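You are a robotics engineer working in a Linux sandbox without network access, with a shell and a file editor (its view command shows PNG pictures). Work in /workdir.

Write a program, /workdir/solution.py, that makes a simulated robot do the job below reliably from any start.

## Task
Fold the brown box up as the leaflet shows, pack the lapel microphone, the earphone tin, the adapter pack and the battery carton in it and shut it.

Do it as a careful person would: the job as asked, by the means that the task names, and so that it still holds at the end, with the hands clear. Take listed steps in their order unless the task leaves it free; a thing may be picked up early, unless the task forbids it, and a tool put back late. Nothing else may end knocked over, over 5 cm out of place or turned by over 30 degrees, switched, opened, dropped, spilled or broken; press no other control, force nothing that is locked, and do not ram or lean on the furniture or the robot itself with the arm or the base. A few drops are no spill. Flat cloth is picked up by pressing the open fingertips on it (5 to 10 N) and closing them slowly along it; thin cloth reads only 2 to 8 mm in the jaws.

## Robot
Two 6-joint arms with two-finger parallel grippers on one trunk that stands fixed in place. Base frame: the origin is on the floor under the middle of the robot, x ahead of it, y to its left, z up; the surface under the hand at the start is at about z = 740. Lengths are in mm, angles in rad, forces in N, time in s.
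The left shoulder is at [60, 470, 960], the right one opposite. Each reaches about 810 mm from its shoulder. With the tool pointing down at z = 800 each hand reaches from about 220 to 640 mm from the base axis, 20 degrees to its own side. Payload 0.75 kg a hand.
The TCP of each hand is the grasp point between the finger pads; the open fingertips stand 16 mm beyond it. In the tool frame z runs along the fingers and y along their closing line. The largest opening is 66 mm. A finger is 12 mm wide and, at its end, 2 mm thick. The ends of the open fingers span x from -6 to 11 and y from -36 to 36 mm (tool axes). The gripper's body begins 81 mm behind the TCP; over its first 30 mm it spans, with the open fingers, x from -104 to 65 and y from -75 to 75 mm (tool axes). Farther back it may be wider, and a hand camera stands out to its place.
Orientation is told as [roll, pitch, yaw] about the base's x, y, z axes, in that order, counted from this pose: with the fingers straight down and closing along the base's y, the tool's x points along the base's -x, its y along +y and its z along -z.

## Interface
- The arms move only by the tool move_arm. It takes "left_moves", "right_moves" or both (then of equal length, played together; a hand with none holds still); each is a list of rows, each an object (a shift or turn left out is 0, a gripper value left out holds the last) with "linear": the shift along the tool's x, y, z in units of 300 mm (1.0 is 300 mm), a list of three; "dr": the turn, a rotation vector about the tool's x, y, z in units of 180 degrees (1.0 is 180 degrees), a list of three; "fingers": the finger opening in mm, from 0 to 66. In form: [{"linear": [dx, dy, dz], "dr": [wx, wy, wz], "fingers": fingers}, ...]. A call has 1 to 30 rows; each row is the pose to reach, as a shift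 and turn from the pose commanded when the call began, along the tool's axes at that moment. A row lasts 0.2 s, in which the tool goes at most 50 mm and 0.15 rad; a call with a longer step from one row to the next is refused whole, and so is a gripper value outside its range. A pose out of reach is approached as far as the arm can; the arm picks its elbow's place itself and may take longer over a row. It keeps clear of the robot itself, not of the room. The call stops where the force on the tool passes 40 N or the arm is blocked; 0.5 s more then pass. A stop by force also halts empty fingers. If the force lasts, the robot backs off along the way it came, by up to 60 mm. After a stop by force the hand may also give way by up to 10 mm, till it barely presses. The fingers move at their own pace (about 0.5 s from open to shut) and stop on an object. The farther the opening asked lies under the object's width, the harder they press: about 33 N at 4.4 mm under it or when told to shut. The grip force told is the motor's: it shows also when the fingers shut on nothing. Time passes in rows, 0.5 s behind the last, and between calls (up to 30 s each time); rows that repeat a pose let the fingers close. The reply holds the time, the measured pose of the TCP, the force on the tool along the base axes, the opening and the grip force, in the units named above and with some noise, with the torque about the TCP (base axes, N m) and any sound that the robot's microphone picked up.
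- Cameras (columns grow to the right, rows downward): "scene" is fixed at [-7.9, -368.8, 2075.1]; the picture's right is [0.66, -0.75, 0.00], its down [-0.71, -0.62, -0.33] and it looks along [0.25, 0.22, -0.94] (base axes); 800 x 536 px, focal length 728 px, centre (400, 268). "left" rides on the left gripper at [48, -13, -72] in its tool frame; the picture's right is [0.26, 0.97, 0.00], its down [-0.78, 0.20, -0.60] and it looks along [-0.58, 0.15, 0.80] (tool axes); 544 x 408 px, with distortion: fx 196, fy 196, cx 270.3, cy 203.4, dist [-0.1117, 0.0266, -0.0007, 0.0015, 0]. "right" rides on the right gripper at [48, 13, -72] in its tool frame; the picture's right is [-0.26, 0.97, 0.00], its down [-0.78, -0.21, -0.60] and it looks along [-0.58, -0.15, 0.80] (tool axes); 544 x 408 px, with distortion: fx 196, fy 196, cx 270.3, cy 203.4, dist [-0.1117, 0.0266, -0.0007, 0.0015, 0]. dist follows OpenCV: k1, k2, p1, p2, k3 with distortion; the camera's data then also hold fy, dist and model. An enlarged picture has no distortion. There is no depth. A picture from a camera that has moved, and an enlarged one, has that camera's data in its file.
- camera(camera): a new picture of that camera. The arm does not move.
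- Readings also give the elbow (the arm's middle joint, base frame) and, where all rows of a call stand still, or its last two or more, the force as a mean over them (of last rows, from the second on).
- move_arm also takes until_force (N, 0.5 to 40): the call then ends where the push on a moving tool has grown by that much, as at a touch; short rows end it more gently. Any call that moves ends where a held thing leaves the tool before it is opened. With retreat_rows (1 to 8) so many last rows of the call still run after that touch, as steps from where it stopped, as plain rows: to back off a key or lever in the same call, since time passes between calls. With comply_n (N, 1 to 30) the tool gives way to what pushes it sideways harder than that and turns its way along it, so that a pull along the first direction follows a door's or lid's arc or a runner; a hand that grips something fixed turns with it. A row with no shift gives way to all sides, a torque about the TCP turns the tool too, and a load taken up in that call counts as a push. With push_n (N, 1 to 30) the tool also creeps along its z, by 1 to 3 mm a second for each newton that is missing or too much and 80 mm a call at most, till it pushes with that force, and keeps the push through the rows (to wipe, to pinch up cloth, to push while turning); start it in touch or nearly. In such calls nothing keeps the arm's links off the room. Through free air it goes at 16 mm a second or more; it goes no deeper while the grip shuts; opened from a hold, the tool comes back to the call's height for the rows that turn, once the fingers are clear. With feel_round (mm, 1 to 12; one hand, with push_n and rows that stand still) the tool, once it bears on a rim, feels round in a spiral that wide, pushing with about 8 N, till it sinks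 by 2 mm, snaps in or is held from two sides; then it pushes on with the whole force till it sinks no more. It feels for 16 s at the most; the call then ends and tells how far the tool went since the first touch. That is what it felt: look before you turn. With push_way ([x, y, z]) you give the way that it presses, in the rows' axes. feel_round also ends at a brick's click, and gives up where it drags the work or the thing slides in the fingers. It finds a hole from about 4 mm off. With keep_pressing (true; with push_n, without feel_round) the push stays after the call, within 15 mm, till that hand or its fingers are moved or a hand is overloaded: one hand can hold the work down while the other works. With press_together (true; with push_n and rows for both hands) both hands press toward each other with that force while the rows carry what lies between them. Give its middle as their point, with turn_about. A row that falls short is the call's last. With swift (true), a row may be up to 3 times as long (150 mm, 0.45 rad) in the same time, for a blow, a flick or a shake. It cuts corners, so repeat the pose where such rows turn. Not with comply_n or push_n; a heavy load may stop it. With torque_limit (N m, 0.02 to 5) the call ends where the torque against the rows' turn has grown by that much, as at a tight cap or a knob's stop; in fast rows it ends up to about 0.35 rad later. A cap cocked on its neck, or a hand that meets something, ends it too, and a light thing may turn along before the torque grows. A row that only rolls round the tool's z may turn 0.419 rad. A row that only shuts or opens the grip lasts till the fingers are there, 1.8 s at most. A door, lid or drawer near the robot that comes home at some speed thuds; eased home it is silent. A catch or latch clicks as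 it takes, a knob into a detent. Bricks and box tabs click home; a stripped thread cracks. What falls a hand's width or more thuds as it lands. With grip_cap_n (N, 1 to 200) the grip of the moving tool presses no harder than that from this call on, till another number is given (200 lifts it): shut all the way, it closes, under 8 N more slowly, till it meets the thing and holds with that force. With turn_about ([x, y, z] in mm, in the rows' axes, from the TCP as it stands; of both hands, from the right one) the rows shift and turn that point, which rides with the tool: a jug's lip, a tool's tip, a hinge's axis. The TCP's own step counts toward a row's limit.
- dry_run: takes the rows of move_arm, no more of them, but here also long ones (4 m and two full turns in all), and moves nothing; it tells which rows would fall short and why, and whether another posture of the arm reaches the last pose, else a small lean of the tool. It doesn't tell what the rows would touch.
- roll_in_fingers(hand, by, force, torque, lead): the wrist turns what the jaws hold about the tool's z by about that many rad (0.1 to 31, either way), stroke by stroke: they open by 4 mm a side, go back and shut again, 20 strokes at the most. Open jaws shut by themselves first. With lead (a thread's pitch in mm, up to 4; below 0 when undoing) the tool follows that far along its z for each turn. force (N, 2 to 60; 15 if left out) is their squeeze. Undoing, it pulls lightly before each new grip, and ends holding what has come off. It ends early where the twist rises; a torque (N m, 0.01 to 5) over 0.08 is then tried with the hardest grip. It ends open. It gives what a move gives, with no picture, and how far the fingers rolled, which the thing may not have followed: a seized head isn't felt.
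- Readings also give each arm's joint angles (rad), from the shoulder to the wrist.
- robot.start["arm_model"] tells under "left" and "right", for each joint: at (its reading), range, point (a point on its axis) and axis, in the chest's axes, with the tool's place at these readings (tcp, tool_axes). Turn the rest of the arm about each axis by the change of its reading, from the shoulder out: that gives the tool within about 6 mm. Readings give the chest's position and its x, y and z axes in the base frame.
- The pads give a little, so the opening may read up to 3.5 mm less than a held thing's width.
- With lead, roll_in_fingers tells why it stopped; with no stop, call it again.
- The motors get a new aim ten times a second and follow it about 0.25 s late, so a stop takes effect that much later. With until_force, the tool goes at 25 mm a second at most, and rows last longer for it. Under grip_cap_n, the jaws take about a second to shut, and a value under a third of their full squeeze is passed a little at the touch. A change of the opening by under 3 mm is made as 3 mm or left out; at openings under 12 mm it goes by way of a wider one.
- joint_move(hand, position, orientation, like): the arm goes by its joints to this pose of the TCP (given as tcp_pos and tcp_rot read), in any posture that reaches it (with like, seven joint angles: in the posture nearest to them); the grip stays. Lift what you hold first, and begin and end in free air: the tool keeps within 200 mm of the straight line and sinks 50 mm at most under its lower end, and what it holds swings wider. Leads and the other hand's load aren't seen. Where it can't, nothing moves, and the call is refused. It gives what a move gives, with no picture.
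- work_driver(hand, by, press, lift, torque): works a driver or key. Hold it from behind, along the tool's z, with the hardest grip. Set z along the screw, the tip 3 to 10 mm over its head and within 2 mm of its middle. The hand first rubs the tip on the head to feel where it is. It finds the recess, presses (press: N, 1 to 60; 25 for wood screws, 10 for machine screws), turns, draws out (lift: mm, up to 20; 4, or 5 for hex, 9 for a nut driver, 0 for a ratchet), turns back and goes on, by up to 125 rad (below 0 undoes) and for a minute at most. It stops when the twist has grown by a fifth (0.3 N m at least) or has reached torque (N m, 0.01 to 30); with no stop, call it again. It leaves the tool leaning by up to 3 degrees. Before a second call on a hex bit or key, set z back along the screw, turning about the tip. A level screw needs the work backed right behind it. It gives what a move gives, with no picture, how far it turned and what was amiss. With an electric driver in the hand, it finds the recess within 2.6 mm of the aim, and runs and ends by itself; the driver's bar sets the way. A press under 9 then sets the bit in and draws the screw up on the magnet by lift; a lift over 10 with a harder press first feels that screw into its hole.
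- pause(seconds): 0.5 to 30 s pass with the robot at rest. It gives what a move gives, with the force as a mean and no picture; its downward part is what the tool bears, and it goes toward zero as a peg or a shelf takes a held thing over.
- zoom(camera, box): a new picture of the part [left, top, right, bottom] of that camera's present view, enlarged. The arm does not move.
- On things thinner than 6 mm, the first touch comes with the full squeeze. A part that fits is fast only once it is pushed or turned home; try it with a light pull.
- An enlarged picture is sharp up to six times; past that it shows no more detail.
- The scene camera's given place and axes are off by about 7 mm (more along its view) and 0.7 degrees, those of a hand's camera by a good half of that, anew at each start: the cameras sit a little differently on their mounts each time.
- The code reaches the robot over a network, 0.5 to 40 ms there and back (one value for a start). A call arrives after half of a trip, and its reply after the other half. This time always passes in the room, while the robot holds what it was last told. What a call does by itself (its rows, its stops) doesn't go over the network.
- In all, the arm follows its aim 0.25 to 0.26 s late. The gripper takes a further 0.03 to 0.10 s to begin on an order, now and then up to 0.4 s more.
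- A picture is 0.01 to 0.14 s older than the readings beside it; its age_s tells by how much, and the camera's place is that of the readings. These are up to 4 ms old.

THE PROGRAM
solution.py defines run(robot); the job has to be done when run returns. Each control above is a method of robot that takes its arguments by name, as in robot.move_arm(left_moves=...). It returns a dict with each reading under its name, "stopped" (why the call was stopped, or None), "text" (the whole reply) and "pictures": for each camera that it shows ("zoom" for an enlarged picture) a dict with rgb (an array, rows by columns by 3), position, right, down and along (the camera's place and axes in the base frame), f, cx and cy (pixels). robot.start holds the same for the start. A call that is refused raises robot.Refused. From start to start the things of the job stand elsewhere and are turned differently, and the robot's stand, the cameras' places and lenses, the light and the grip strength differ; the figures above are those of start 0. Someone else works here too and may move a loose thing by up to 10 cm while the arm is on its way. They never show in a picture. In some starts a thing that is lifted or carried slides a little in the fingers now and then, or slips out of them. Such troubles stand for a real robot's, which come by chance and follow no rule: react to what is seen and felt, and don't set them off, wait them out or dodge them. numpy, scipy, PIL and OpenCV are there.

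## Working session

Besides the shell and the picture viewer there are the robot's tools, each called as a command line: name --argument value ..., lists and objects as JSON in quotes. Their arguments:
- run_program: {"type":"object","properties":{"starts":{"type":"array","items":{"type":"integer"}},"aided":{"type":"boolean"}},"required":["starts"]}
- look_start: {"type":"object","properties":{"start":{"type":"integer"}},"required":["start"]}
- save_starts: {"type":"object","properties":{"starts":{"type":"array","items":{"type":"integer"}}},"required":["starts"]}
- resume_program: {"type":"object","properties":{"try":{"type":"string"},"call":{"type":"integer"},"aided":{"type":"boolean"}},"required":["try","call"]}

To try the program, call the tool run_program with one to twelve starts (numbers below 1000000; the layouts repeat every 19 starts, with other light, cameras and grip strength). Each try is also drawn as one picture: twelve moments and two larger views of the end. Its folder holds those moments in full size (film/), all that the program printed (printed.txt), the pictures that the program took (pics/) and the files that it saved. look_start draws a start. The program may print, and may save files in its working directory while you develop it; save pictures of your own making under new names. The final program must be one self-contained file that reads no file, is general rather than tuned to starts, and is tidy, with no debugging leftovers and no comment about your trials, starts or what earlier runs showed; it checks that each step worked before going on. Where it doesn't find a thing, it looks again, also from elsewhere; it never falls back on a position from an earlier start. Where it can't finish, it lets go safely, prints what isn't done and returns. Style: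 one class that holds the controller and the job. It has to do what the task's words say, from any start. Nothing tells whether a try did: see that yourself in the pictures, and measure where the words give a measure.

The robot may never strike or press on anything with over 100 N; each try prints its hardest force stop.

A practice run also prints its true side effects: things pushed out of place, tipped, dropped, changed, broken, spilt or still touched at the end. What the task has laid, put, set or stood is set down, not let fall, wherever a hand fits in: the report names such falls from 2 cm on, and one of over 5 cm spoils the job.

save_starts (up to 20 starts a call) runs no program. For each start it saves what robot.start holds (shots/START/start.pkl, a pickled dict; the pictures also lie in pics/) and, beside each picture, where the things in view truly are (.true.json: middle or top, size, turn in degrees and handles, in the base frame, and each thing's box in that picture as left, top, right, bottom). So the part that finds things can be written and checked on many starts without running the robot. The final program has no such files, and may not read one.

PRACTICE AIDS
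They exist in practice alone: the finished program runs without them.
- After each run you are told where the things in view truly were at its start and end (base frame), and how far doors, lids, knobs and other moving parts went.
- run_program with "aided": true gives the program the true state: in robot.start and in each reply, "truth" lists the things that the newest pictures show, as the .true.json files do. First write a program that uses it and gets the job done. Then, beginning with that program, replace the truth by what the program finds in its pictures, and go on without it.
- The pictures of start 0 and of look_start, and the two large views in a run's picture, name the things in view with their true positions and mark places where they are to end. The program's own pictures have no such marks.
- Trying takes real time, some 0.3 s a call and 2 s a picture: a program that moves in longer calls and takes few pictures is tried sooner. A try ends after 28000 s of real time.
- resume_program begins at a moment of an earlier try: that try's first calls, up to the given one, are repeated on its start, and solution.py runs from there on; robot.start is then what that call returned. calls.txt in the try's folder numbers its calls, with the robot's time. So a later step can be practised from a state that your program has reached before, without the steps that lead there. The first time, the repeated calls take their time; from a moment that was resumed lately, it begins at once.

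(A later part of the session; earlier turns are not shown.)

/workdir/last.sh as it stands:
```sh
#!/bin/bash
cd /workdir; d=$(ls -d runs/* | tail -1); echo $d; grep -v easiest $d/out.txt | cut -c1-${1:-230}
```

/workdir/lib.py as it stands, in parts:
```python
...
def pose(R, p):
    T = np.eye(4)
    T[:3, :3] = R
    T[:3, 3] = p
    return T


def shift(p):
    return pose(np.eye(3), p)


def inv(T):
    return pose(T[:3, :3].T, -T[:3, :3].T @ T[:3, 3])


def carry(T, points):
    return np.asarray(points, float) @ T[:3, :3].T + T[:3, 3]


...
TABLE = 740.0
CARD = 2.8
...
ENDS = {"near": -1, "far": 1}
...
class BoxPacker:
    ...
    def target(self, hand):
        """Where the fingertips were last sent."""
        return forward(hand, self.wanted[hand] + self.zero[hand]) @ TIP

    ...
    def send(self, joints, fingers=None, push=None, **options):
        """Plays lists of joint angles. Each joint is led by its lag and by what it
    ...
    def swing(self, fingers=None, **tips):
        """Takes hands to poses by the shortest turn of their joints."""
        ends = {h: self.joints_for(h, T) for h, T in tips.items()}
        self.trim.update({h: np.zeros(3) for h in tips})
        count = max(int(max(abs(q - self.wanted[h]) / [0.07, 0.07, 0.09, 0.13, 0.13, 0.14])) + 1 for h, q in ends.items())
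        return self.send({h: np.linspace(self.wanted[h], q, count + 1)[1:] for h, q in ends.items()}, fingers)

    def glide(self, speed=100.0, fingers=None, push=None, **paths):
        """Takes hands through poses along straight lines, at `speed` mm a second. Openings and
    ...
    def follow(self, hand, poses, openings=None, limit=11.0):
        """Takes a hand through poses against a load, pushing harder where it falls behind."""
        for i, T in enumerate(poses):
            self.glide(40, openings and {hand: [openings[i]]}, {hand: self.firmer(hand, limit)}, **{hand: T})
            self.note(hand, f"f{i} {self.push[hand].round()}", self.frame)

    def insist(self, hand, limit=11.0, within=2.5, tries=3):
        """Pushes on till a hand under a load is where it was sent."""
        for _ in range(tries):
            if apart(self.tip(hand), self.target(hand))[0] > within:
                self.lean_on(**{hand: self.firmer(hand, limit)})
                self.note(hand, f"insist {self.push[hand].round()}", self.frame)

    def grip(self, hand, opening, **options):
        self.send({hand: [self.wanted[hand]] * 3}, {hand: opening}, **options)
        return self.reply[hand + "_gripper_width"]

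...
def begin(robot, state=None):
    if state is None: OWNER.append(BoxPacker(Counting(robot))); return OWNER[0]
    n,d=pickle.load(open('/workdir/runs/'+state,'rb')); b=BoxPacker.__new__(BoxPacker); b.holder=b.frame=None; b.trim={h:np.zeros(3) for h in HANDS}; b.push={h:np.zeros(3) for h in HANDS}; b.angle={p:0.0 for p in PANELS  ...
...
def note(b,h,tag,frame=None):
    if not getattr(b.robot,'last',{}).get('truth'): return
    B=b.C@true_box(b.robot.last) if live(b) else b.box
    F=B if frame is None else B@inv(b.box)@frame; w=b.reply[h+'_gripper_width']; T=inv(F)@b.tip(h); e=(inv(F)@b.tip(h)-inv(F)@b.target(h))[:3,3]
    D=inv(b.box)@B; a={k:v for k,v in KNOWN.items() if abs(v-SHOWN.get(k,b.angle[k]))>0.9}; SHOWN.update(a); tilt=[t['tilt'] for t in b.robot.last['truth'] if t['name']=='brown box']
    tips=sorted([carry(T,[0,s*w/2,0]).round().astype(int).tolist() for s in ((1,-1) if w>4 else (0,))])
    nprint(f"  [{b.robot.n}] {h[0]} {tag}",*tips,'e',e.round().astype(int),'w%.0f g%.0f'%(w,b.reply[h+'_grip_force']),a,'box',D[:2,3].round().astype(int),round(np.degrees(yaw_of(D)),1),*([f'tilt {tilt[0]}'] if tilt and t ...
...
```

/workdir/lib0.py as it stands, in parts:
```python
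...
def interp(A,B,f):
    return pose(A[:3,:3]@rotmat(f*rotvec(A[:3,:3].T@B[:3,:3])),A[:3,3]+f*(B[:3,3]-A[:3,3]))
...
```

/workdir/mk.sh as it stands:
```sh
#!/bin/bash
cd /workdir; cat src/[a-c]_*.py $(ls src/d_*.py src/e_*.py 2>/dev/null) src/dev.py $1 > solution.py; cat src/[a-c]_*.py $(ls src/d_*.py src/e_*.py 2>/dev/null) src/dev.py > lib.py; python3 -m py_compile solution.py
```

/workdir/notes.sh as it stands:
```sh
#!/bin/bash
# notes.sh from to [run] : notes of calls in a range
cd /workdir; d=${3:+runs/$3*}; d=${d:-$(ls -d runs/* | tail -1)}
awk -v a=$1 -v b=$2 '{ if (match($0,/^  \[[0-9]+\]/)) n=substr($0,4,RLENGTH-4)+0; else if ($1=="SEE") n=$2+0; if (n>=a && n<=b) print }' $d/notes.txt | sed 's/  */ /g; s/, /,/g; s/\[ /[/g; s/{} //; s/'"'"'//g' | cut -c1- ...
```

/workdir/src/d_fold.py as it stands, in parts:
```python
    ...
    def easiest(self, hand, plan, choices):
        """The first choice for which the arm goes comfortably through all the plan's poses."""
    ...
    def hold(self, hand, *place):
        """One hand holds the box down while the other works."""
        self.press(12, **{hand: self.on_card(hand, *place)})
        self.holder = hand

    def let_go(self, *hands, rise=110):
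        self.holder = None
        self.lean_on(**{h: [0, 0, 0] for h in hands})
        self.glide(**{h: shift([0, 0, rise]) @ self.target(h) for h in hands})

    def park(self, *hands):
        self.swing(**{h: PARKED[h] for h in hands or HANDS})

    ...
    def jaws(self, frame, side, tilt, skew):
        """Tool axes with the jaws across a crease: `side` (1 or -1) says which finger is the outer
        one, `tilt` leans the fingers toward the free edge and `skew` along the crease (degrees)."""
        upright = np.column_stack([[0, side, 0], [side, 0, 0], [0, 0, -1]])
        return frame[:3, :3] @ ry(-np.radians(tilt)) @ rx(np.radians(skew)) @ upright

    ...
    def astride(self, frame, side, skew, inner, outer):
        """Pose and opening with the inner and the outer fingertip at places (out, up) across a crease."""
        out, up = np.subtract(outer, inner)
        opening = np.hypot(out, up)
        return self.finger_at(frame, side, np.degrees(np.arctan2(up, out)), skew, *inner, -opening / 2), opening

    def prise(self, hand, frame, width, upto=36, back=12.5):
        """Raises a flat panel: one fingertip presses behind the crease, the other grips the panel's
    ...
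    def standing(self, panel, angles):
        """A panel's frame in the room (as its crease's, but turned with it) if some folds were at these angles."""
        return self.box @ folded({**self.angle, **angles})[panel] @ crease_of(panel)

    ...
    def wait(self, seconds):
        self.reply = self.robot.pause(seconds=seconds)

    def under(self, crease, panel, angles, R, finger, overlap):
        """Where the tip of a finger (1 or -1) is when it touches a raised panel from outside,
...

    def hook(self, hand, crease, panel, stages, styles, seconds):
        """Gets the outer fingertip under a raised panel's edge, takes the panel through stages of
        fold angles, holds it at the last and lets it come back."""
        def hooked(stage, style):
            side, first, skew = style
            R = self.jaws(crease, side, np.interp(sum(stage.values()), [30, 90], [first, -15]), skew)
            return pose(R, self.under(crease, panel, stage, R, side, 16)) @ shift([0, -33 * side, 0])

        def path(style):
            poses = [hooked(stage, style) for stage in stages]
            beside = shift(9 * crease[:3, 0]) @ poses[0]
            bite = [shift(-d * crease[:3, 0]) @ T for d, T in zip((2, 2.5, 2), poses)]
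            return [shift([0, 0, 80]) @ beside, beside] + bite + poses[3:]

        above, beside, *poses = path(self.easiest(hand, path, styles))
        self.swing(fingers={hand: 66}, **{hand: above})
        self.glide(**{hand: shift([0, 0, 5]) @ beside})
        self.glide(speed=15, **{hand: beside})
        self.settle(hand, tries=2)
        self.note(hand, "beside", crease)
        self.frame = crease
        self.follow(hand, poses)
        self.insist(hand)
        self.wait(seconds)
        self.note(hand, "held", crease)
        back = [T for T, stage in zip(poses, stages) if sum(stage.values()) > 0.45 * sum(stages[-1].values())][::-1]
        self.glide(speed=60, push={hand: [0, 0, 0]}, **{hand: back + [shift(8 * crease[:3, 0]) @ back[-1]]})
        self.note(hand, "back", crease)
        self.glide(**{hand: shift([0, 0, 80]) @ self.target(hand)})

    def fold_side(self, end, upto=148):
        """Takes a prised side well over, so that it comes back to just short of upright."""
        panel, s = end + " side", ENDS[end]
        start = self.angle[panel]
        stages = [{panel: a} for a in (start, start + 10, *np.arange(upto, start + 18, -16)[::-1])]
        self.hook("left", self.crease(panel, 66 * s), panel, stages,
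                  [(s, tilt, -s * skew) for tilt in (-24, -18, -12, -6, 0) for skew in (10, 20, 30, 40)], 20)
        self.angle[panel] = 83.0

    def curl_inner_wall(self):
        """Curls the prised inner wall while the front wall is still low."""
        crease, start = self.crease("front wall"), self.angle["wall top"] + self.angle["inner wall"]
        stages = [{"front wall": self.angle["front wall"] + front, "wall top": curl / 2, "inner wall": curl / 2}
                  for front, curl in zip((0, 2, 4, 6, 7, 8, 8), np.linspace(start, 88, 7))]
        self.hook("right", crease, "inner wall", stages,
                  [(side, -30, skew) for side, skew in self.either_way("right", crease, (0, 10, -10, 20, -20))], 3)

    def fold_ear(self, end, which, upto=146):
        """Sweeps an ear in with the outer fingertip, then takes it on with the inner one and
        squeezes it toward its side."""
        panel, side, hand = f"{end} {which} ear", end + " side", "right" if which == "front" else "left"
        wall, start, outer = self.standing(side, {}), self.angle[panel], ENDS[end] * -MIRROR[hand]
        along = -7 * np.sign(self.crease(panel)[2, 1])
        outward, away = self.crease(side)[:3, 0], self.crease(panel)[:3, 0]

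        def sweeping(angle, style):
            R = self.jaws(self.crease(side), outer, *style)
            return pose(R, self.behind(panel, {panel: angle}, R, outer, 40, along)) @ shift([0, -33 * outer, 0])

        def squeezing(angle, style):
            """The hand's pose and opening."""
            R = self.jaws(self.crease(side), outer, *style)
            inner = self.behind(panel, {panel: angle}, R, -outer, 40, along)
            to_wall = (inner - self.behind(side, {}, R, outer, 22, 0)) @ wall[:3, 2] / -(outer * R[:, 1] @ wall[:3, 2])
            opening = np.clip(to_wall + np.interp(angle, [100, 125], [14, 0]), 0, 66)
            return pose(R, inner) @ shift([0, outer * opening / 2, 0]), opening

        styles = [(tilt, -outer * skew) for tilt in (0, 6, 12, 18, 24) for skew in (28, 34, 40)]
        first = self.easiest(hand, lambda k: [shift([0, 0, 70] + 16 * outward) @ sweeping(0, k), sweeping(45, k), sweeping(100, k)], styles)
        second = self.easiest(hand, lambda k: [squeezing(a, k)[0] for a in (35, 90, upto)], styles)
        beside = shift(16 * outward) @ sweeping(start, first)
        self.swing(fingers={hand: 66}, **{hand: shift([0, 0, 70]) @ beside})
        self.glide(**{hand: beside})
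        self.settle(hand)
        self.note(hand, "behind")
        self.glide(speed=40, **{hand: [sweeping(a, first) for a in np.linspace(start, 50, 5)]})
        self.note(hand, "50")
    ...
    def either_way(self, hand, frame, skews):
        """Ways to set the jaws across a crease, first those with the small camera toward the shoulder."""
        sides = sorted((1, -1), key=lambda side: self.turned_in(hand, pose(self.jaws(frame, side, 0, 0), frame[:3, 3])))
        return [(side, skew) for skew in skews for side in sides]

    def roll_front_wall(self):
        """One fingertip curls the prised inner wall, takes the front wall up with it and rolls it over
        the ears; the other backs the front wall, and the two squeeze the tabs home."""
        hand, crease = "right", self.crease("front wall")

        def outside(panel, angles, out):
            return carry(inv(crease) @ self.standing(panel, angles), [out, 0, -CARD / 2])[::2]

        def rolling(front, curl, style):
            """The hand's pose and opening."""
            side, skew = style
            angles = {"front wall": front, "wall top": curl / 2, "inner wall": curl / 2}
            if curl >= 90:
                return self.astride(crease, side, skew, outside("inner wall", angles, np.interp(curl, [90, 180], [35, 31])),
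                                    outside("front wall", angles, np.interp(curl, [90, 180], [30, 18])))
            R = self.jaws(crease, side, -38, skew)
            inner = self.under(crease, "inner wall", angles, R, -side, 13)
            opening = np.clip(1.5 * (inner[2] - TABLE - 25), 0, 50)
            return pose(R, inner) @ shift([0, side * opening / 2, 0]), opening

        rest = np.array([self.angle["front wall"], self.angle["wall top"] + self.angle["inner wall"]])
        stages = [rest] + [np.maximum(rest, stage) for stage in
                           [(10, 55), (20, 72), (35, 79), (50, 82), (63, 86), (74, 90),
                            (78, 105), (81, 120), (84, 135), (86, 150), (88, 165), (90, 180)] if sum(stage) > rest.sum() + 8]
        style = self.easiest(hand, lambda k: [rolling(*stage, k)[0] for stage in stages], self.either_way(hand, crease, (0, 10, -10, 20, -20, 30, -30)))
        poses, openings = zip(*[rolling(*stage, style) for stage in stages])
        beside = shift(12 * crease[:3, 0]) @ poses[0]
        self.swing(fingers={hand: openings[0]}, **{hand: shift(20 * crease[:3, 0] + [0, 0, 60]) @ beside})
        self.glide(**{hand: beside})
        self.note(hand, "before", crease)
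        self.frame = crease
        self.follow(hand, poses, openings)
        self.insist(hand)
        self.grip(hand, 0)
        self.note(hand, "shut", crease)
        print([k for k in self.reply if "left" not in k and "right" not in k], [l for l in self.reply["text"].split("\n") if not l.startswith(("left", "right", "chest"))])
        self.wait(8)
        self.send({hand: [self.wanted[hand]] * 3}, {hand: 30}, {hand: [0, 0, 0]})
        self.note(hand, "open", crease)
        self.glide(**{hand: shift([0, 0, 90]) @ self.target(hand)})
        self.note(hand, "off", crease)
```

resume_program --try "027_start14" --call 206 --aided true

```text
start 14: the program ran to its end; ended at 659 s after 145 calls; force stops 2, the hardest at 40 N; side effects: none; picture: runs/028_start14/film.png
truly, at the start (base frame, mm): brown box middle [427.0, 28.0, 741.0], turned -6.0 degrees; lapel microphone middle [560.0, -266.0, 754.0], turned -80.0 degrees; brown box inside top [427.0, 30.0, 743.0], turned -6.0 degrees; earphone tin middle [480.0, -276.0, 754.0], turned -83.0 degrees; adapter pack middle [405.0, -284.0, 754.0], turned -86.0 degrees; battery carton middle [339.0, -292.0, 753.0], turned -79.0 degrees; goods tray middle [453.0, -279.0, 745.0], turned -83.0 degrees; brown box left side middle [307.0, 42.0, 741.0], turned to 0.0 degrees (shut 90.0, open 0.0); brown box left front ear middle [294.0, -75.0, 741.0], turned to -0.0 degrees (shut 90.0, open 0.0); brown box front wall middle [414.0, -87.0, 741.0], turned to -0.0 degrees (shut 90.0, open 0.0); brown box inner wall middle [408.0, -142.0, 741.0], turned to 0.0 degrees (shut 90.0, open 0.0); brown box wall top middle [411.0, -115.0, 741.0], turned to -0.0 degrees (shut 90.0, open 0.0);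 brown box left back ear middle [320.0, 157.0, 741.0], turned to 0.0 degrees (shut 90.0, open 0.0); brown box back wall middle [440.0, 144.0, 741.0], turned to -0.0 degrees (shut 90.0, open 0.0); brown box right side middle [548.0, 14.0, 741.0], turned to 0.0 degrees (shut 90.0, open 0.0); brown box right front ear middle [534.0, -102.0, 741.0], turned to -0.0 degrees (shut 90.0, open 0.0)
truly, at the end (base frame, mm): brown box middle [440.0, 97.0, 741.0], turned 7.0 degrees; lapel microphone middle [560.0, -266.0, 754.0], turned -80.0 degrees; brown box inside top [440.0, 99.0, 743.0], turned 7.0 degrees; earphone tin middle [480.0, -276.0, 754.0], turned -83.0 degrees; adapter pack middle [405.0, -284.0, 754.0], turned -86.0 degrees; battery carton middle [339.0, -292.0, 753.0], turned -79.0 degrees; brown box lid flap middle [401.0, 429.0, 742.0], turned to 0.2 degrees (shut 90.0, open 0.0); brown box left lid wing middle [303.0, 313.0, 742.0], turned to 0.4 degrees (shut 90.0, open 0.0); brown box lid middle [413.0, 323.0, 742.0], turned to -0.0 degrees (shut 90.0, open 0.0); goods tray middle [453.0, -279.0, 745.0], turned -83.0 degrees; brown box right lid wing middle [523.0, 339.0, 742.0], turned to 0.3 degrees (shut 90.0, open 0.0); brown box left back ear middle [358.0, 178.0, 769.0], turned to 86.2 degrees (shut 90.0, open 0.0); brown box back wall middle [426.0, 213.0, 742.0], turned to 0.0 degrees (shut 90.0, open 0.0)
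truly, parts that move: brown box left side turns from 90 (shut) to 0 (open) degrees: 0 at the start, 0 to 86.8 on the way, 83.8 at the end; brown box left front ear turns from 90 (shut) to 0 (open) degrees: -0 at the start, -0.3 to 143 on the way, 84.9 at the end; brown box front wall turns from 90 (shut) to 0 (open) degrees: -0 at the start, -0.1 to 92.6 on the way, 51.4 at the end; brown box inner wall turns from 90 (shut) to 0 (open) degrees: 0 at the start, 0 to 108.7 on the way, 65.5 at the end; brown box wall top turns from 90 (shut) to 0 (open) degrees: -0 at the start, -0 to 14.8 on the way, 1.4 at the end; brown box left back ear turns from 90 (shut) to 0 (open) degrees: 0 at the start, -0.3 to 145.3 on the way, 86.2 at the end; brown box back wall turns from 90 (shut) to 0 (open) degrees: -0 at the start, -0 to 0.2 on the way, 0 at the end; brown box right side turns from 90 (shut) to 0 (open) degrees: 0 at the start, 0 to 137.2 on the way, 81.5 at the end
```

```bash
cd /workdir; ./last.sh; ./notes.sh 206 232; ./notes.sh 290 999 | tail -42
```

```text
runs/028_start14
SEE 232 sides [433.  92.] 5.8 {'inner wall': 12.9, 'near side': 83.2, 'far side': 81.1, 'far front ear': -1.1, 'far back ear': -1.1}
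SEE 268 front [434.  92.] 5.7 {'inner wall': 13.0, 'near side': 81.7, 'near front ear': 84.8, 'far side': 76.2, 'far front ear': 84.5, 'far back ear': -1.1}
SEE 303 back [435.  93.] 5.7 {'inner wall': 13.0, 'near side': 81.2, 'near front ear': 84.8, 'near back ear': 86.3, 'far side': 76.2, 'far front ear': 84.4, 'far back ear': 88.4}
SYNC 324 [435.  92.] 5.4 {'front wall': 3.3, 'inner wall': 37.1, 'near side': 81.2, 'near front ear': 84.7, 'near back ear': 86.3, 'far side': 76.2, 'far front ear': 84.4, 'far back ear': 88.3}
== saved curled call 324 t 612.2
STOP stopped in row 2 (right hand): the force on the tool passed its limit at 40 N (the readings are from after the stop); the commanded pose is now the measured one []
STOP stopped in row 3 (right hand): the force on the tool passed its limit at 40 N (the readings are from after the stop); the commanded pose is now the measured one []
['stopped', 'text', 't', 'chest position', 'chest axes', 'stops so far', 'truth', 'pictures'] ['t: 641.0', 'stops so far: 2, the hardest at 40 N', 'stopped in row 3 (right hand): the force on the tool passed its limit at 40 N (the
SEE 351 wall [438.  97.] 6.4 {'front wall': 51.4, 'wall top': 1.4, 'inner wall': 65.5, 'near side': 83.8, 'near front ear': 84.9, 'near back ear': 86.2, 'far side': 81.5, 'far front ear': 84.5, 'far back ear': 88.3}
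 [215] l beside [-43,0,55] [19,-1,35] e [1 0 2] w66 g0 box [0 0] 0.1
 [216] l f0 [0. -0. -1.] [-54,-1,53] [9,-1,34] e [1 0 0] w66 g1 {far side: 77.4} box [0 0] 0.1
 [217] l f1 [-1. 0. -0.] [-62,0,53] [1,-1,35] e [0 0 0] w66 g1 {far side: 90.1} box [0 1] 0.1
 [218] l f2 [-1. 0. -1.] [-69,0,52] [-5,0,36] e [1 1 0] w66 g1 {far side: 99.8} box [0 1] 0.2
 [219] l f3 [-1. -0. -1.] [-75,1,51] [-11,1,34] e [2 1 1] w66 g1 {far side: 111.1} box [0 1] 0.2
 [220] l f4 [-1. -1. -2.] [-83,1,48] [-18,1,31] e [3 2 3] w66 g1 {far side: 123.2} box [0 1] 0.2
 [221] l f5 [-1. -2. -4.] [-88,1,43] [-24,0,27] e [4 1 5] w66 g0 {far side: 134.6} box [0 1] 0.2
 [222] l insist [-0. -4. -8.] [-89,1,42] [-24,0,27] e [3 1 5] w66 g1 {far front ear: -2.2,far side: 135.6,far back ear: -2.2} box [0 1] 0.2
 [223] l insist [0. -5. -10.] [-89,1,42] [-25,1,26] e [2 1 4] w66 g0 {far front ear: -4.8,far side: 137.2,far back ear: -4.8} box [0 1] 0.2
 [224] l insist [1. -5. -10.] [-90,1,42] [-25,1,26] e [2 1 4] w66 g1 box [0 1] 0.2
 [225] l held [-89,1,42] [-25,0,26] e [2 2 5] w66 g1 box [0 1] 0.4
 [226] l back [-50,-1,55] [13,-1,35] e [-3 0 1] w66 g0 {far front ear: -1.1,far side: 81.2,far back ear: -1.1} box [0 1] 0.3
SEE 232 sides [433. 92.] 5.8 {inner wall: 12.9,near side: 83.2,far side: 81.1,far front ear: -1.1,far back ear: -1.1}
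 easiest right (0,-28.0) 13.8
 easiest right (0,-28.0) 17.2
 [297] l back [72,113,26] [124,113,25] e [3 1 -2] w53 g0 {far back ear: 88.4} box [1 1] 0.2
SEE 303 back [435. 93.] 5.7 {inner wall: 13.0,near side: 81.2,near front ear: 84.8,near back ear: 86.3,far side: 76.2,far front ear: 84.4,far back ear: 88.4}
 easiest right (-1,-30,0) 10.5
 [312] r beside [48,-1,34] [105,-1,1] e [1 0 -1] w66 g0 box [0 0] 0.2
 [313] r f0 [0. 1. -0.] [39,1,34] [96,0,2] e [3 1 0] w66 g1 box [0 0] 0.2
 [314] r f1 [1. 2. -0.] [31,3,41] [88,2,8] e [5 3 -1] w66 g1 {front wall: 2.9,wall top: 2.7,inner wall: 19.1} box [0 0] 0.2
 [315] r f2 [0. 3. -0.] [23,3,51] [82,2,21] e [4 3 0] w66 g1 {front wall: 7.1,wall top: 6.4,inner wall: 24.6} box [0 0] 0.2
 [316] r f3 [0. 5. -1.] [13,2,59] [74,1,32] e [2 3 1] w66 g1 {front wall: 11.5,wall top: 10.2,inner wall: 30.4} box [0 0] 0.2
 [317] r f4 [-0. 5. -1.] [7,2,60] [69,1,37] e [4 2 0] w66 g1 {front wall: 14.3,wall top: 12.0,inner wall: 32.9} box [0 0] 0.2
 [318] r f5 [-1. 6. -1.] [-2,3,61] [61,1,42] e [3 3 1] w66 g1 {front wall: 16.3,wall top: 14.4,inner wall: 41.6} box [0 0] 0.2
 [319] r f6 [-1. 7. -2.] [-8,3,61] [56,2,43] e [5 3 1] w66 g2 {inner wall: 52.7} box [0 0] 0.1
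 [320] r insist [0. 10. -4.] [-12,2,61] [52,1,43] e [1 2 1] w66 g1 {inner wall: 61.1} box [0 0] 0.1
 [321] r insist [-0. 10. -4.] [-13,2,61] [51,1,44] e [0 2 1] w66 g1 {inner wall: 64.0} box [0 0] 0.1
 [322] r held [-15,1,61] [48,1,43] e [-2 1 1] w66 g1 {inner wall: 70.4} box [0 -1] -0.4
 [323] r back [19,-1,55] [80,0,29] e [0 -1 -3] w66 g0 {front wall: 6.2,wall top: 2.3,inner wall: 40.2} box [0 -1] -0.4
SYNC 324 [435. 92.] 5.4 {front wall: 3.3,inner wall: 37.1,near side: 81.2,near front ear: 84.7,near back ear: 86.3,far side: 76.2,far front ear: 84.4,far back ear: 88.3}
== saved curled call 324 t 612.2
 easiest right (-1,20) 0.4
 [326] r before [104,1,21] e [1 1 -3] w0 g19 {front wall: 3.3,wall top: 0.9,inner wall: 37.1} box [0 0] -0.0
 [327] r f0 [-2. -2. 3.] [92,2,23] e [1 2 0] w0 g18 box [0 0] -0.0
 [328] r f1 [-4. -3. 4.] [79,2,40] [101,2,23] e [4 3 -2] w28 g0 {front wall: 9.4,wall top: 3.7,inner wall: 46.0} box [0 0] 0.2
 [329] r f2 [-5. -3. 5.] [58,3,55] [97,2,25] e [5 2 -1] w49 g0 {front wall: 17.1,wall top: 7.9,inner wall: 60.2} box [0 1] -0.0
 [330] r f3 [-5. -1. 5.] [33,2,70] [72,1,39] e [-1 2 3] w49 g0 {front wall: 32.6,wall top: 10.3,inner wall: 70.1} box [0 1] -0.0
 [331] r f4 [-5. -1. 4.] [12,2,75] [51,2,44] e [-1 2 3] w50 g0 {front wall: 47.7,inner wall: 71.9} box [0 1] -0.0
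 [332] r f5 [-6. -2. 3.] [-5,2,73] [34,1,42] e [0 2 3] w50 g0 {front wall: 59.3,inner wall: 75.8} box [0 1] -0.0
 [333] r f6 [-6. -1. 1.] [-24,2,65] [10,2,29] e [-3 -4 0] w50 g1 {front wall: 73.7,inner wall: 82.8,near front ear: 86.1} box [0 1] -0.0
 [334] r f7 [-4. -1. 1.] [-32,2,59] [4,2,33] e [-6 -3 5] w45 g3 {front wall: 84.2,wall top: 9.1,inner wall: 84.4,near front ear: 88.4,far front ear: 98.9} box [0 1] -0.0
 [335] r f8 [-3. -1. -1.] [-37,3,53] [-1,3,36] e [-9 -3 9] w40 g5 {front wall: 92.6,inner wall: 87.0,near front ear: 105.8,far front ear: 110.6,far side: 81.4} box [0 1] -0.0
 [336] r f9 [-2. -2. -4.] [-37,2,52] [-1,3,42] e [-10 -2 17] w37 g11 {inner wall: 88.4,far side: 82.4} box [1 2] -0.0
 [337] r f10 [2. 0. -11.] [-37,2,51] [-2,2,46] e [-12 -1 23] w35 g22 {wall top: 7.0,inner wall: 92.6,near front ear: 104.8} box [1 2] 0.3
STOP stopped in row 2 (right hand): the force on the tool passed its limit at 40 N (the readings are from after the stop); the commanded pose is now the measured one []
 [338] r f11 [0. 0. 0.] [-38,4,51] [-1,4,45] e [0 0 0] w37 g7 {wall top: 8.6,inner wall: 93.6,near front ear: 102.2,far front ear: 104.2,near side: 82.7,far side: 83.5} box [1 2] 0.3
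 [339] r f12 [0. 0. 0.] [-24,6,52] [-2,5,51] e [-12 4 32] w22 g26 {front wall: 91.4,wall top: 4.6,inner wall: 101.2,near front ear: 100.6,far front ear: 102.8} box [3 3] 0.9
 [340] r insist [3. 2. -10.] [-23,6,52] [-2,5,51] e [-12 4 31] w22 g25 {wall top: 2.9,inner wall: 104.3,near side: 83.8,far side: 84.6} box [3 3] 0.9
 [341] r insist [3. 2. -10.] [-23,6,51] [-2,5,51] e [-12 4 31] w21 g26 {inner wall: 106.0,near front ear: 99.0,far front ear: 101.2} box [3 3] 0.9
 [342] r insist [3. 2. -10.] [-22,6,51] [-2,5,51] e [-11 4 31] w20 g26 {inner wall: 107.2} box [3 3] 0.9
STOP stopped in row 3 (right hand): the force on the tool passed its limit at 40 N (the readings are from after the stop); the commanded pose is now the measured one []
 [343] r shut [-19,5,52] [-1,5,51] e [0 0 0] w18 g6 {front wall: 90.5,wall top: 5.8,inner wall: 108.7,near front ear: 90.4,far front ear: 90.5,far side: 82.9} box [3 3] 1.1
[stopped,text,t,chest position,chest axes,stops so far,truth,pictures] [t: 641.0,stops so far: 2,the hardest at 40 N,stopped in row 3 (right hand): the force on the tool passed its limit at 40 N (the readings are from af
 [345] r open [-24,6,53] [5,5,52] e [0 1 0] w30 g0 {front wall: 89.6,inner wall: 101.2,far front ear: 89.5} box [4 4] 0.9
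 [346] r off [-25,6,145] [4,6,144] e [-1 1 3] w30 g0 {front wall: 51.7,wall top: 1.4,inner wall: 65.6,near front ear: 84.9,far front ear: 84.5,far side: 81.5} box [4 4] 0.9
SEE 351 wall [438. 97.] 6.4 {front wall: 51.4,wall top: 1.4,inner wall: 65.5,near side: 83.8,near front ear: 84.9,near back ear: 86.2,far side: 81.5,far front ear: 84.5,far back ear: 88.3}
```

```bash
cd /workdir; for r in 019 020 021 022 023 024; do echo "== $r"; grep -n "prise(" runs/${r}_start14/solution.py | tail -2 | cut -c1-170; f=runs/${r}_start14/out.txt; [ -f $f ] || f=runs/${r}_start14/printed.txt; grep -i "wall top" $f | head -6 | sed 's/  */ /g' | cut -c1-190; done
```

```text
== 019
622:    def prise(self, hand, frame, width, upto=44, back=12.5):
== 020
636:    def prise(self, hand, frame, width, upto=36, back=12.5):
903:    b.prise('right',b.crease('wall top'),52.8,upto=32,back=8); save(b,'prised')
 [210] r 16.0 [-5.3, 0.0, 2.2] [50.1, 0.0, 13.5] err [ 1.5 -6. -1. ] w 56.5 g 12.1 F [-4 -3 27] {'wall top': 8.8, 'inner wall': 8.7} box [0 0] -0.1
 [211] r 32 [-5.6, -0.1, 4.2] [43.6, -0.5, 27.6] err [ 2. -5.7 -0.8] w 54.5 g 10.3 F [-11 -14 28] {'near front ear': 94.5, 'wall top': 15.4, 'inner wall': 18.8} box [0 0] -0.1
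 [213] r back [1.5, 0.8, 3.3] [49.8, 0.0, 15.8] err [ 5.2 -4.6 -1. ] w 49.9 g 10.0 F [1 3 6] {'near front ear': 84.4, 'wall top': 6.9, 'inner wall': 13.1} box [0 0] 0.1
 [215] r open [0.7, 2.2, 3.6] [64.4, -0.1, 19.9] err [-0.2 0.4 -0.4] w 65.8 g 0.0 F [ 2 2 -2] {'wall top': 3.2, 'inner wall': 6.3} box [3 1] 1.3
 [223] r plough [42.0, -4.8, 67.4] [92.5, -6.8, 24.8] err [ 6.6 2.3 -3.1] w 66.1 g 0.0 F [ 1 0 -6] {'front wall': 8.0, 'wall top': 7.6, 'inner wall': 10.3} box [4 2] 1.6
 [224] r plough [36.6, -3.9, 79.3] [87.1, -6.3, 36.6] err [11.2 5.3 -3.3] w 66.1 g 0.1 F [ 2 -3 -6] {'front wall': 11.9, 'wall top': 11.1, 'inner wall': 13.6} box [5 4] 2.2
== 021
668:    def prise(self, hand, frame, width, upto=36, back=12.5):
931:    b.prise('right',b.crease('inner wall',26),45.9,upto=35,back=4); save(b,'prised')
 [212] r 17.5 [-5, 1, 3] [43, 1, 14] e [ 0 -5 0] w49 g13 {'wall top': 6.9, 'inner wall': 10.8} box [0 0] -0.1
 [213] r 35 [-7, 0, 5] [36, 0, 29] e [ 0 -4 1] w49 g11 {'wall top': 9.4, 'inner wall': 25.7} box [0 0] -0.0
 [215] r open [-8, 2, 7] [40, 1, 35] e [0 0 0] w56 g0 {'near side': 88.3, 'front wall': 1.6, 'wall top': 0.6, 'inner wall': 9.0} box [ 0 -1] 0.1
 [222] r beside [56, 12, 47] [105, 14, 4] e [0 1 1] w66 g0 {'front wall': 0.1, 'wall top': -0.7} box [-4 -4] -2.6
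 [223] r f0 [ 0. 0. -1.] [45, 15, 46] [95, 16, 3] e [6 4 0] w66 g2 {'front wall': 1.1, 'wall top': 0.7, 'inner wall': 10.4} box [-4 -4] -2.5
 [224] r f1 [ 0. 3. -2.] [35, 11, 57] [85, 13, 14] e [ 1 2 -2] w66 g1 {'front wall': 6.7, 'wall top': 4.1, 'inner wall': 14.3} box [-4 -4] -2.4
== 022
668:    def prise(self, hand, frame, width, upto=36, back=12.5):
 [237] r before [74, 5, 69] [98, 4, 27] e [ 0 -1 3] w48 g0 {'wall top': 1.0} box [0 0] -0.0
 [240] r f2 [ 2. 3. -1.] [0, 6, 79] [24, 6, 37] e [1 1 1] w48 g0 {'wall top': 2.2, 'near side': 86.1, 'front wall': 87.4, 'far front ear': 88.9, 'near front ear': 89.3} box [0 0] -0.0
 [241] r f0 [ 3. 5. -3.] [-17, 12, 72] [7, 11, 30] e [4 7 0] w48 g0 {'inner wall': 22.7, 'wall top': 16.2, 'near side': 82.4, 'front wall': 93.2, 'far front ear': 104.1, 'near front ear': 11
 [243] r f2 [-0. 6. -3.] [-28, 12, 69] [2, 11, 34] e [1 7 7] w46 g0 {'wall top': 18.3, 'near side': 72.2, 'far side': 74.2, 'front wall': 100.7, 'far front ear': 144.7, 'near front ear': 138
 [244] r f3 [-2. 6. -6.] [-31, 12, 66] [2, 11, 34] e [-1 6 10] w46 g1 {'inner wall': 24.1, 'wall top': 23.6, 'far side': 72.7, 'front wall': 102.0, 'far front ear': 145.8, 'near front ear': 
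 [245] r f4 [-2. 6. -9.] [-35, 10, 56] [-1, 9, 29] e [-3 4 6] w43 g3 {'wall top': 44.4, 'far side': 71.2, 'far front ear': 144.0} box [0 0] -0.0
== 023
668:    def prise(self, hand, frame, width, upto=36, back=12.5):
 [237] r before [77, 4, 74] [101, 4, 32] e [ 0 -1 3] w48 g0 {'wall top': 1.0} box [0 0] -0.1
 [241] r f0 [ 3. 5. -3.] [4, 6, 79] [28, 6, 38] e [0 1 0] w48 g0 {'wall top': 2.0, 'front wall': 84.6, 'far front ear': 88.1} box [0 0] -0.1
 [243] r f2 [ 1. 4. -2.] [-10, 13, 72] [20, 12, 34] e [4 7 2] w48 g0 {'inner wall': 19.2, 'wall top': 10.8, 'far front ear': 92.5} box [0 0] -0.1
 [244] r f3 [-1. 4. -2.] [-17, 13, 68] [13, 12, 35] e [3 7 6] w44 g0 {'inner wall': 22.9, 'wall top': 20.0, 'near side': 82.0, 'front wall': 93.3, 'far front ear': 104.6} box [0 0] -0.1
 [245] r f4 [-2. 5. -4.] [-24, 12, 62] [8, 11, 35] e [-1 7 7] w42 g1 {'wall top': 37.1, 'near side': 77.8, 'far side': 76.7, 'front wall': 95.7, 'far front ear': 121.6} box [0 0] -0.1
 [246] r f5 [-5. 3. -6.] [-26, 13, 58] [6, 11, 38] e [ 0 7 11] w38 g2 {'inner wall': 23.8, 'wall top': 48.4, 'far front ear': 119.5} box [ 0 -1] -0.1
== 024
668:    def prise(self, hand, frame, width, upto=36, back=12.5):
920:    b.prise('right',b.crease('inner wall',26),45.9,upto=36,back=1.5); save(b,'prised')
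 [212] r 18.0 [-2, -1, 3] [43, -1, 15] e [ 0 -7 0] w46 g10 {'wall top': 4.2, 'inner wall': 14.0} box [0 0] -0.1
 [213] r 36 [-1, 0, 6] [36, -2, 28] e [ 2 -6 0] w44 g11 {'near side': 89.0, 'wall top': 3.3, 'inner wall': 30.3} box [0 0] -0.0
 [215] r open [-2, 6, 6] [40, 6, 33] e [3 1 2] w50 g0 {'near side': 90.2, 'near front ear': 82.6, 'wall top': -1.3, 'inner wall': 9.7} box [0 0] 0.1
SEE 247 wall [447. 87.] 1.6 {'wall top': -1.4, 'inner wall': 10.3, 'near side': 72.6, 'near front ear': 84.3, 'near back ear': 83.8, 'far side': 78.0, 'far front ear': 80.8, 'far back ear': 
```

```bash
cd /workdir; python3 - <<'E'
s=open('src/d_fold.py').read()
s=s.replace("def fold_side(self, end, upto=148):","def fold_side(self, end, upto=156):")
s=s.replace("for skew in (10, 20, 30, 40)], 20)","for skew in (10, 20, 30, 40)], 8, 22)")
s=s.replace("def hook(self, hand, crease, panel, stages, styles, seconds):","def hook(self, hand, crease, panel, stages, styles, seconds, force=11):")
s=s.replace("""        self.insist(hand)
        self.wait(seconds)""","""        self.insist(hand, force, 2.0, 5)
        self.wait(seconds)""")
s=s.replace("self.angle[panel] = 83.0","self.angle[panel] = 90.0")
a=s.index("    def curl_inner_wall"); b=s.index("    def fold_ear")
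s=s[:a]+'''    def crease_wall_top(self):
        """Bends the crease under the wall top while the front wall is held flat."""
        crease, top, inner = self.crease("wall top", 62), self.angle["wall top"], self.angle["inner wall"]
        stages = [{"wall top": a, "inner wall": b} for a, b in
                  [(top, inner), (top + 5, inner + 5), (top + 14, inner + 8), (30, 15), (45, 15), (60, 15), (75, 15)]]
        self.hook("right", crease, "inner wall", stages,
                  [(side, -30, skew) for side, skew in self.either_way("right", crease, (0, 10, -10, 20, -20))], 5)

'''+s[b:]
open('src/d_fold.py','w').write(s)
E
cat > e12.py <<'E'
def run(robot):
    b=begin(robot,'013_start14/state_slid.pkl'); b.park(); b.see('slid')
    b.hold('left',0,48,35,-82)
    b.prise('right',b.crease('wall top',0),52.8,upto=32,back=8); b.angle.update({'inner wall':6,'wall top':3}); b.let_go('left'); b.park(); b.see('p1')
    b.hold('right',0,-115,35,82)
    for end,s in ENDS.items():
        b.prise('left',b.crease(end+' side',66*s),49.1,upto=40); b.angle[end+' side']=16
    b.let_go('right'); b.park(); b.see('p2')
    b.hold('right',0,-48,35,82)
    for end,s in ENDS.items(): b.fold_side(end)
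    b.let_go('right'); b.park(); b.see('sides')
    for which,holder,spot in (('front','left',(0,48,35,-82)),('back','right',(0,-48,35,82))):
        b.hold(holder,*spot)
        for end in ENDS: b.fold_ear(end,which)
        b.let_go(holder); b.park(); b.see(which)
E
./mk.sh e12.py; python3 mock.py e12.py | tail -1
```

```text
MOCK {'left q5': (16.8, 99), 'left lim': (8.2, 67), 'right lim': (8.1, 148)}
```

resume_program --try "013_start14" --call 42 --aided true

```text
start 14: the program crashed; ended at 352 s after 147 calls; force stops 0; side effects: kit box is still touched; picture: runs/029_start14/film.png
truly, at the start (base frame, mm): brown box middle [427.0, 28.0, 741.0], turned -6.0 degrees; lapel microphone middle [560.0, -266.0, 754.0], turned -80.0 degrees; brown box inside top [427.0, 30.0, 743.0], turned -6.0 degrees; earphone tin middle [480.0, -276.0, 754.0], turned -83.0 degrees; adapter pack middle [405.0, -284.0, 754.0], turned -86.0 degrees; battery carton middle [339.0, -292.0, 753.0], turned -79.0 degrees; goods tray middle [453.0, -279.0, 745.0], turned -83.0 degrees; brown box left side middle [307.0, 42.0, 741.0], turned to 0.0 degrees (shut 90.0, open 0.0); brown box left front ear middle [294.0, -75.0, 741.0], turned to -0.0 degrees (shut 90.0, open 0.0); brown box front wall middle [414.0, -87.0, 741.0], turned to -0.0 degrees (shut 90.0, open 0.0); brown box inner wall middle [408.0, -142.0, 741.0], turned to 0.0 degrees (shut 90.0, open 0.0); brown box wall top middle [411.0, -115.0, 741.0], turned to -0.0 degrees (shut 90.0, open 0.0); brown box left back ear middle [320.0, 157.0, 741.0], turned to 0.0 degrees (shut 90.0, open 0.0); brown box back wall middle [440.0, 144.0, 741.0], turned to -0.0 degrees (shut 90.0, open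 0.0); brown box right side middle [548.0, 14.0, 741.0], turned to 0.0 degrees (shut 90.0, open 0.0); brown box right front ear middle [534.0, -102.0, 741.0], turned to -0.0 degrees (shut 90.0, open 0.0)
truly, at the end (base frame, mm): brown box middle [434.0, 91.0, 741.0], turned 4.0 degrees; lapel microphone middle [560.0, -266.0, 754.0], turned -80.0 degrees; brown box inside top [434.0, 92.0, 743.0], turned 4.0 degrees; earphone tin middle [480.0, -276.0, 754.0], turned -83.0 degrees; adapter pack middle [405.0, -284.0, 754.0], turned -86.0 degrees; battery carton middle [339.0, -292.0, 753.0], turned -79.0 degrees; brown box back wall middle [425.0, 207.0, 742.0], turned to 0.1 degrees (shut 90.0, open 0.0); brown box left front ear middle [372.0, -5.0, 768.0], turned to 84.7 degrees (shut 90.0, open 0.0); brown box right side middle [528.0, 98.0, 766.0], turned to 94.1 degrees (shut 90.0, open 0.0); brown box left side middle [336.0, 83.0, 766.0], turned to 85.3 degrees (shut 90.0, open 0.0); brown box left back ear middle [321.0, 197.0, 765.0], turned to -12.7 degrees (shut 90.0, open 0.0); brown box right back ear middle [536.0, 209.0, 767.0], turned to -35.8 degrees (shut 90.0, open 0.0); brown box front wall middle [443.0, -25.0, 742.0], turned to 0.0 degrees (shut 90.0, open 0.0); brown box wall top middle [445.0, -53.0, 742.0], turned to 0.9 degrees (shut 90.0, open 0.0); brown box inner wall middle [447.0, -80.0, 745.0], turned to 7.9 degrees (shut 90.0, open 0.0); brown box lid middle [417.0, 317.0, 742.0], turned to -0.1 degrees (shut 90.0, open 0.0)
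truly, parts that move: brown box left side turns from 90 (shut) to 0 (open) degrees: 0 at the start, 0 to 146.8 on the way, 85.3 at the end; brown box left front ear turns from 90 (shut) to 0 (open) degrees: -0 at the start, -27.9 to 142.7 on the way, 84.7 at the end; brown box front wall turns from 90 (shut) to 0 (open) degrees: -0 at the start, -0.2 to 0.3 on the way, 0 at the end; brown box inner wall turns from 90 (shut) to 0 (open) degrees: 0 at the start, 0 to 23.2 on the way, 7.9 at the end; brown box wall top turns from 90 (shut) to 0 (open) degrees: -0 at the start, -0 to 14.9 on the way, 0.9 at the end; brown box left back ear turns from 90 (shut) to 0 (open) degrees: 0 at the start, -27.9 to 0.1 on the way, -12.7 at the end; brown box back wall turns from 90 (shut) to 0 (open) degrees: -0 at the start, -0.5 to 0.2 on the way, 0.1 at the end; brown box right side turns from 90 (shut) to 0 (open) degrees: 0 at the start, 0 to 158.2 on the way, 94.1 at the end
Traceback (most recent call last):
  File "solution.py", line 965, in run
    for end in ENDS: b.fold_ear(end,which)
                     ~~~~~~~~~~^^^^^^^^^^^
  File "solution.py", line 807, in fold_ear
    self.swing(fingers={hand: 66}, **{hand: shift([0, 0, 70]) @ beside})
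    ~~~~~~~~~~^^^^^^^^^^^^^^^^^^^^^^^^^^^^^^^^^^^^^^^^^^^^^^^^^^^^^^^^^^
  File "solution.py", line 463, in swing
    ends = {h: self.joints_for(h, T) for h, T in tips.items()}
               ~~~~~~~~~~~~~~~^^^^^^
  File "solution.py", line 411, in joints_for
    raise GiveUp(f"the {hand} hand can't reach {tip[:3, 3].round()}")
<run_path>.GiveUp: the right hand can't reach [550. -15. 832.]
```

```bash
cd /workdir; ./last.sh; ./notes.sh 0 160 | grep -v "f[0-5] "
```

```text
runs/029_start14
SEE 45 slid [439.  85.] 0.3 {'near wing': 0.7}
SEE 68 p1 [439.  85.] 0.3 {'wall top': 1.2, 'inner wall': 7.9, 'near wing': 0.7}
SEE 117 p2 [432.  87.] 3.4 {'wall top': 1.1, 'inner wall': 7.9, 'near side': 15.5, 'far side': 17.5}
SEE 171 sides [431.  89.] 3.9 {'wall top': 1.0, 'inner wall': 7.9, 'near side': 87.1, 'near front ear': -12.7, 'near back ear': -12.7, 'far side': 94.2, 'far front ear': -38.8, 'far back ear': -35.8}
SEE 45 slid [439. 85.] 0.3 {near wing: 0.7}
 easiest right (-1,0,30) 4.5
 [59] r shut [-6,-1,1] [52,-1,-2] e [-2 -2 -1] w58 g12 box [0 0] -0.0
 [60] r 32 [-7,-1,4] [43,-1,28] e [1 -6 -1] w55 g10 {wall top: 14.9,inner wall: 21.0} box [0 0] -0.0
 [62] r open [-12,3,5] [44,4,33] e [-2 -1 2] w62 g0 {wall top: 1.2,inner wall: 7.8} box [0 0] 0.1
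SEE 68 p1 [439. 85.] 0.3 {wall top: 1.2,inner wall: 7.9,near wing: 0.7}
 easiest left (-1,0,0) 17.0
 [82] l shut [-9,5,1] [49,3,-1] e [1 4 0] w58 g11 box [-1 1] 0.5
 [83] l 40 [-5,4,2] [39,3,28] e [6 4 -1] w52 g11 {near side: 37.4} box [-1 1] 0.5
 [85] l open [0,4,2] [44,4,29] e [10 4 -1] w52 g0 {near side: 15.6} box [0 0] 0.4
 easiest left (-1,-10,-10) 0.7
 [95] l shut [-12,-7,0] [48,-7,-2] e [-2 0 -2] w60 g11 box [1 1] 0.1
 [96] l 40 [1,-6,2] [14,-7,9] e [-11 5 -12] w14 g0 {far side: 5.5} box [-4 2] 2.1
 [98] l open [13,-9,12] [18,-9,15] e [-3 2 -3] w6 g0 {far side: 4.5} box [-4 2] 1.9
 [108] l shut [-3,-9,0] [48,-10,-2] e [-2 1 -2] w51 g11 box [-2 2] 1.4
 [109] l 40 [0,-10,2] [40,-11,25] e [-1 3 -3] w46 g12 {far side: 37.7} box [-6 3] 2.7
 [111] l open [-1,-9,3] [45,-12,29] e [0 4 -1] w52 g0 {far side: 17.5} box [-7 3] 3.1
SEE 117 p2 [432. 87.] 3.4 {wall top: 1.1,inner wall: 7.9,near side: 15.5,far side: 17.5}
 easiest left (-1,-24,10) 4.8
 [125] l beside [-9,1,30] [51,1,3] e [0 1 0] w66 g0 box [0 0] -0.0
 [132] l f6 [4. -1. 2.] [-65,1,53] [-1,5,36] e [-1 -1 2] w66 g1 {near side: 95.2} box [5 0] -3.5
 [133] l f7 [5. -2. -1.] [-75,3,50] [-11,6,33] e [-2 1 3] w66 g2 {near side: 111.4} box [5 -1] -3.5
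 [134] l f8 [4. -2. -3.] [-84,2,45] [-21,6,27] e [-5 2 3] w66 g0 {near side: 131.3} box [5 -1] -3.5
 [135] l f9 [1. 0. -3.] [-88,3,41] [-25,6,23] e [-3 3 7] w66 g1 {near back ear: -9.5,near side: 140.4,near front ear: -9.5} box [5 0] -3.5
 [136] l insist [2. -1. -8.] [-89,3,38] [-27,6,21] e [-4 2 5] w65 g0 {near back ear: -22.9,near side: 145.2,near front ear: -22.9} box [5 0] -3.5
 [137] l insist [0. 0. -10.] [-89,3,37] [-27,6,20] e [-5 2 4] w65 g0 {near back ear: -27.9,near side: 146.7,near front ear: -27.9} box [5 0] -3.5
 [138] l insist [-2. 2. -11.] [-89,2,37] [-27,6,20] e [-4 2 4] w64 g0 box [5 0] -3.5
 [139] l insist [-4. 3. -11.] [-88,2,36] [-26,6,19] e [-3 2 3] w64 g0 box [5 0] -3.5
 [140] l insist [-6. 5. -11.] [-85,1,33] [-22,6,17] e [0 2 0] w64 g0 box [5 -1] -3.5
 [141] l held [-83,1,33] [-21,6,16] e [1 1 0] w64 g0 box [5 -1] -3.4
 [142] l back [-39,5,53] [24,8,33] e [-3 2 0] w66 g0 {near back ear: -12.7,near side: 87.2,near front ear: -12.7} box [6 0] -3.4
 easiest left (1,-18,-30) 0.2
 [148] l beside [-20,5,24] [43,9,4] e [0 0 -1] w66 g0 {far side: 19.4} box [5 -1] -3.4
 [155] l f6 [-3. -6. 1.] [-69,-7,56] [-5,-6,39] e [2 -3 3] w66 g1 {far side: 100.0} box [-2 3] 0.5
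 [156] l f7 [-5. -5. 0.] [-80,-7,52] [-16,-7,36] e [-1 -4 4] w66 g1 {far side: 117.3} box [-2 3] 0.5
 [157] l f8 [-4. -4. -2.] [-89,-7,47] [-25,-8,30] e [-3 -4 4] w66 g1 {far side: 133.7} box [-2 3] 0.5
 [158] l f9 [-3. -4. -5.] [-89,-7,43] [-26,-8,27] e [2 -5 9] w66 g0 {far side: 137.5,far back ear: -4.6,far front ear: -4.6} box [-2 3] 0.5
 [159] l insist [-2. -4. -9.] [-91,-6,41] [-28,-8,26] e [1 -4 7] w65 g0 {far side: 141.1,far back ear: -12.5,far front ear: -12.5} box [-2 3] 0.5
 [160] l insist [-1. -4. -13.] [-92,-6,39] [-29,-8,24] e [-1 -4 5] w65 g0 {far side: 143.8,far back ear: -19.9,far front ear: -19.9} box [-2 3] 0.5
```

```bash
cd /workdir; python3 - <<'E'
s=open('src/d_fold.py').read()
s=s.replace("def fold_side(self, end, upto=156):","def fold_side(self, end, upto=152):")
s=s.replace("""lambda k: [shift([0, 0, 70] + 16 * outward) @ sweeping(0, k), sweeping(45, k), sweeping(100, k)]""","""lambda k: [shift([0, 0, 70] + 16 * outward) @ sweeping(start, k), sweeping(45, k), sweeping(100, k)]""")
s=s.replace("for tilt in (0, 6, 12, 18, 24) for skew in (28, 34, 40)]","for tilt in (0, 6, 12, 18, 24, 30) for skew in (28, 34, 40)]")
a=s.index("    def roll_front_wall")
s=s[:a]+'''    def roll_front_wall(self):
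        """One fingertip takes the front wall up by its curled end and rolls that over the ears; the
        other backs the front wall, and the two squeeze the tabs home."""
        hand, crease = "right", self.crease("front wall")

        def outside(panel, angles, out):
            return carry(inv(crease) @ self.standing(panel, angles), [out, 0, -CARD / 2])[::2]

        def rolling(front, top, inner, style):
            """The hand's pose and opening."""
            side, skew = style
            angles, curl = {"front wall": front, "wall top": top, "inner wall": inner}, top + inner
            if curl >= 90:
                return self.astride(crease, side, skew, outside("inner wall", angles, np.interp(curl, [90, 180], [35, 31])),
                                    outside("front wall", angles, np.interp(curl, [90, 180], [30, 18])))
            R = self.jaws(crease, side, -38, skew)
            tip = self.under(crease, "inner wall", angles, R, -side, 13)
            opening = np.clip(1.5 * (tip[2] - TABLE - 25), 0, 50)
            return pose(R, tip) @ shift([0, side * opening / 2, 0]), opening

        rest = np.array([self.angle[p] for p in ("front wall", "wall top", "inner wall")])
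        stages = [rest] + [np.maximum(rest, stage) for stage in self.ROLL if sum(stage) > rest.sum() + 8]
        style = self.easiest(hand, lambda k: [rolling(*stage, k)[0] for stage in stages], self.either_way(hand, crease, (0, 10, -10, 20, -20, 30, -30)))
        poses, openings = zip(*[rolling(*stage, style) for stage in stages])
        beside = shift(12 * crease[:3, 0]) @ poses[0]
        self.swing(fingers={hand: openings[0]}, **{hand: shift(20 * crease[:3, 0] + [0, 0, 60]) @ beside})
        self.glide(**{hand: beside})
        self.note(hand, "before", crease)
        self.frame = crease
        self.follow(hand, poses, openings)
        self.insist(hand)
        self.grip(hand, 0)
        self.note(hand, "shut", crease)
        self.wait(8)
        self.note(hand, "held", crease)
        self.send({hand: [self.wanted[hand]] * 3}, {hand: 30}, {hand: [0, 0, 0]})
        self.note(hand, "open", crease)
        self.glide(**{hand: shift([0, 0, 90]) @ self.target(hand)})
        self.note(hand, "off", crease)

    ROLL = [(10, 40, 12), (20, 55, 14), (35, 60, 12), (50, 62, 12), (62, 68, 12), (72, 76, 14),
            (77, 86, 18), (80, 90, 30), (82, 90, 45), (85, 90, 60), (88, 90, 75), (90, 90, 90)]
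'''
open('src/d_fold.py','w').write(s)
E
cat > e12.py <<'E'
def run(robot):
    b=begin(robot,'029_start14/state_171.pkl')
    for which,holder,spot in (('front','left',(0,48,35,-82)),('back','right',(0,-48,35,82))):
        b.hold(holder,*spot)
        for end in ENDS: b.fold_ear(end,which)
        b.let_go(holder); b.park(); b.see(which)
    b.hold('left',-8,-122,30,-70)
    b.crease_wall_top(); b.angle.update({'wall top':35,'inner wall':8})
    b.let_go('left'); b.park(); b.see('top')
    b.hold('left',0,48,35,-82)
    b.roll_front_wall()
    b.let_go('left'); b.park(); b.see('wall')
E
./mk.sh e12.py; python3 mock.py e12.py | tail -4
```

```text
  easiest left (0, -28.0) 18.1
  easiest right (-1, -30, 10) 7.6
  easiest right (-1, 20) -1.6
MOCK {'left lim': (18.7, 67), 'right q5': (11.9, 83), 'right lim': (4.3, 15), 'hands': (-17.7, (65, 'd405', 'cam'))}
```

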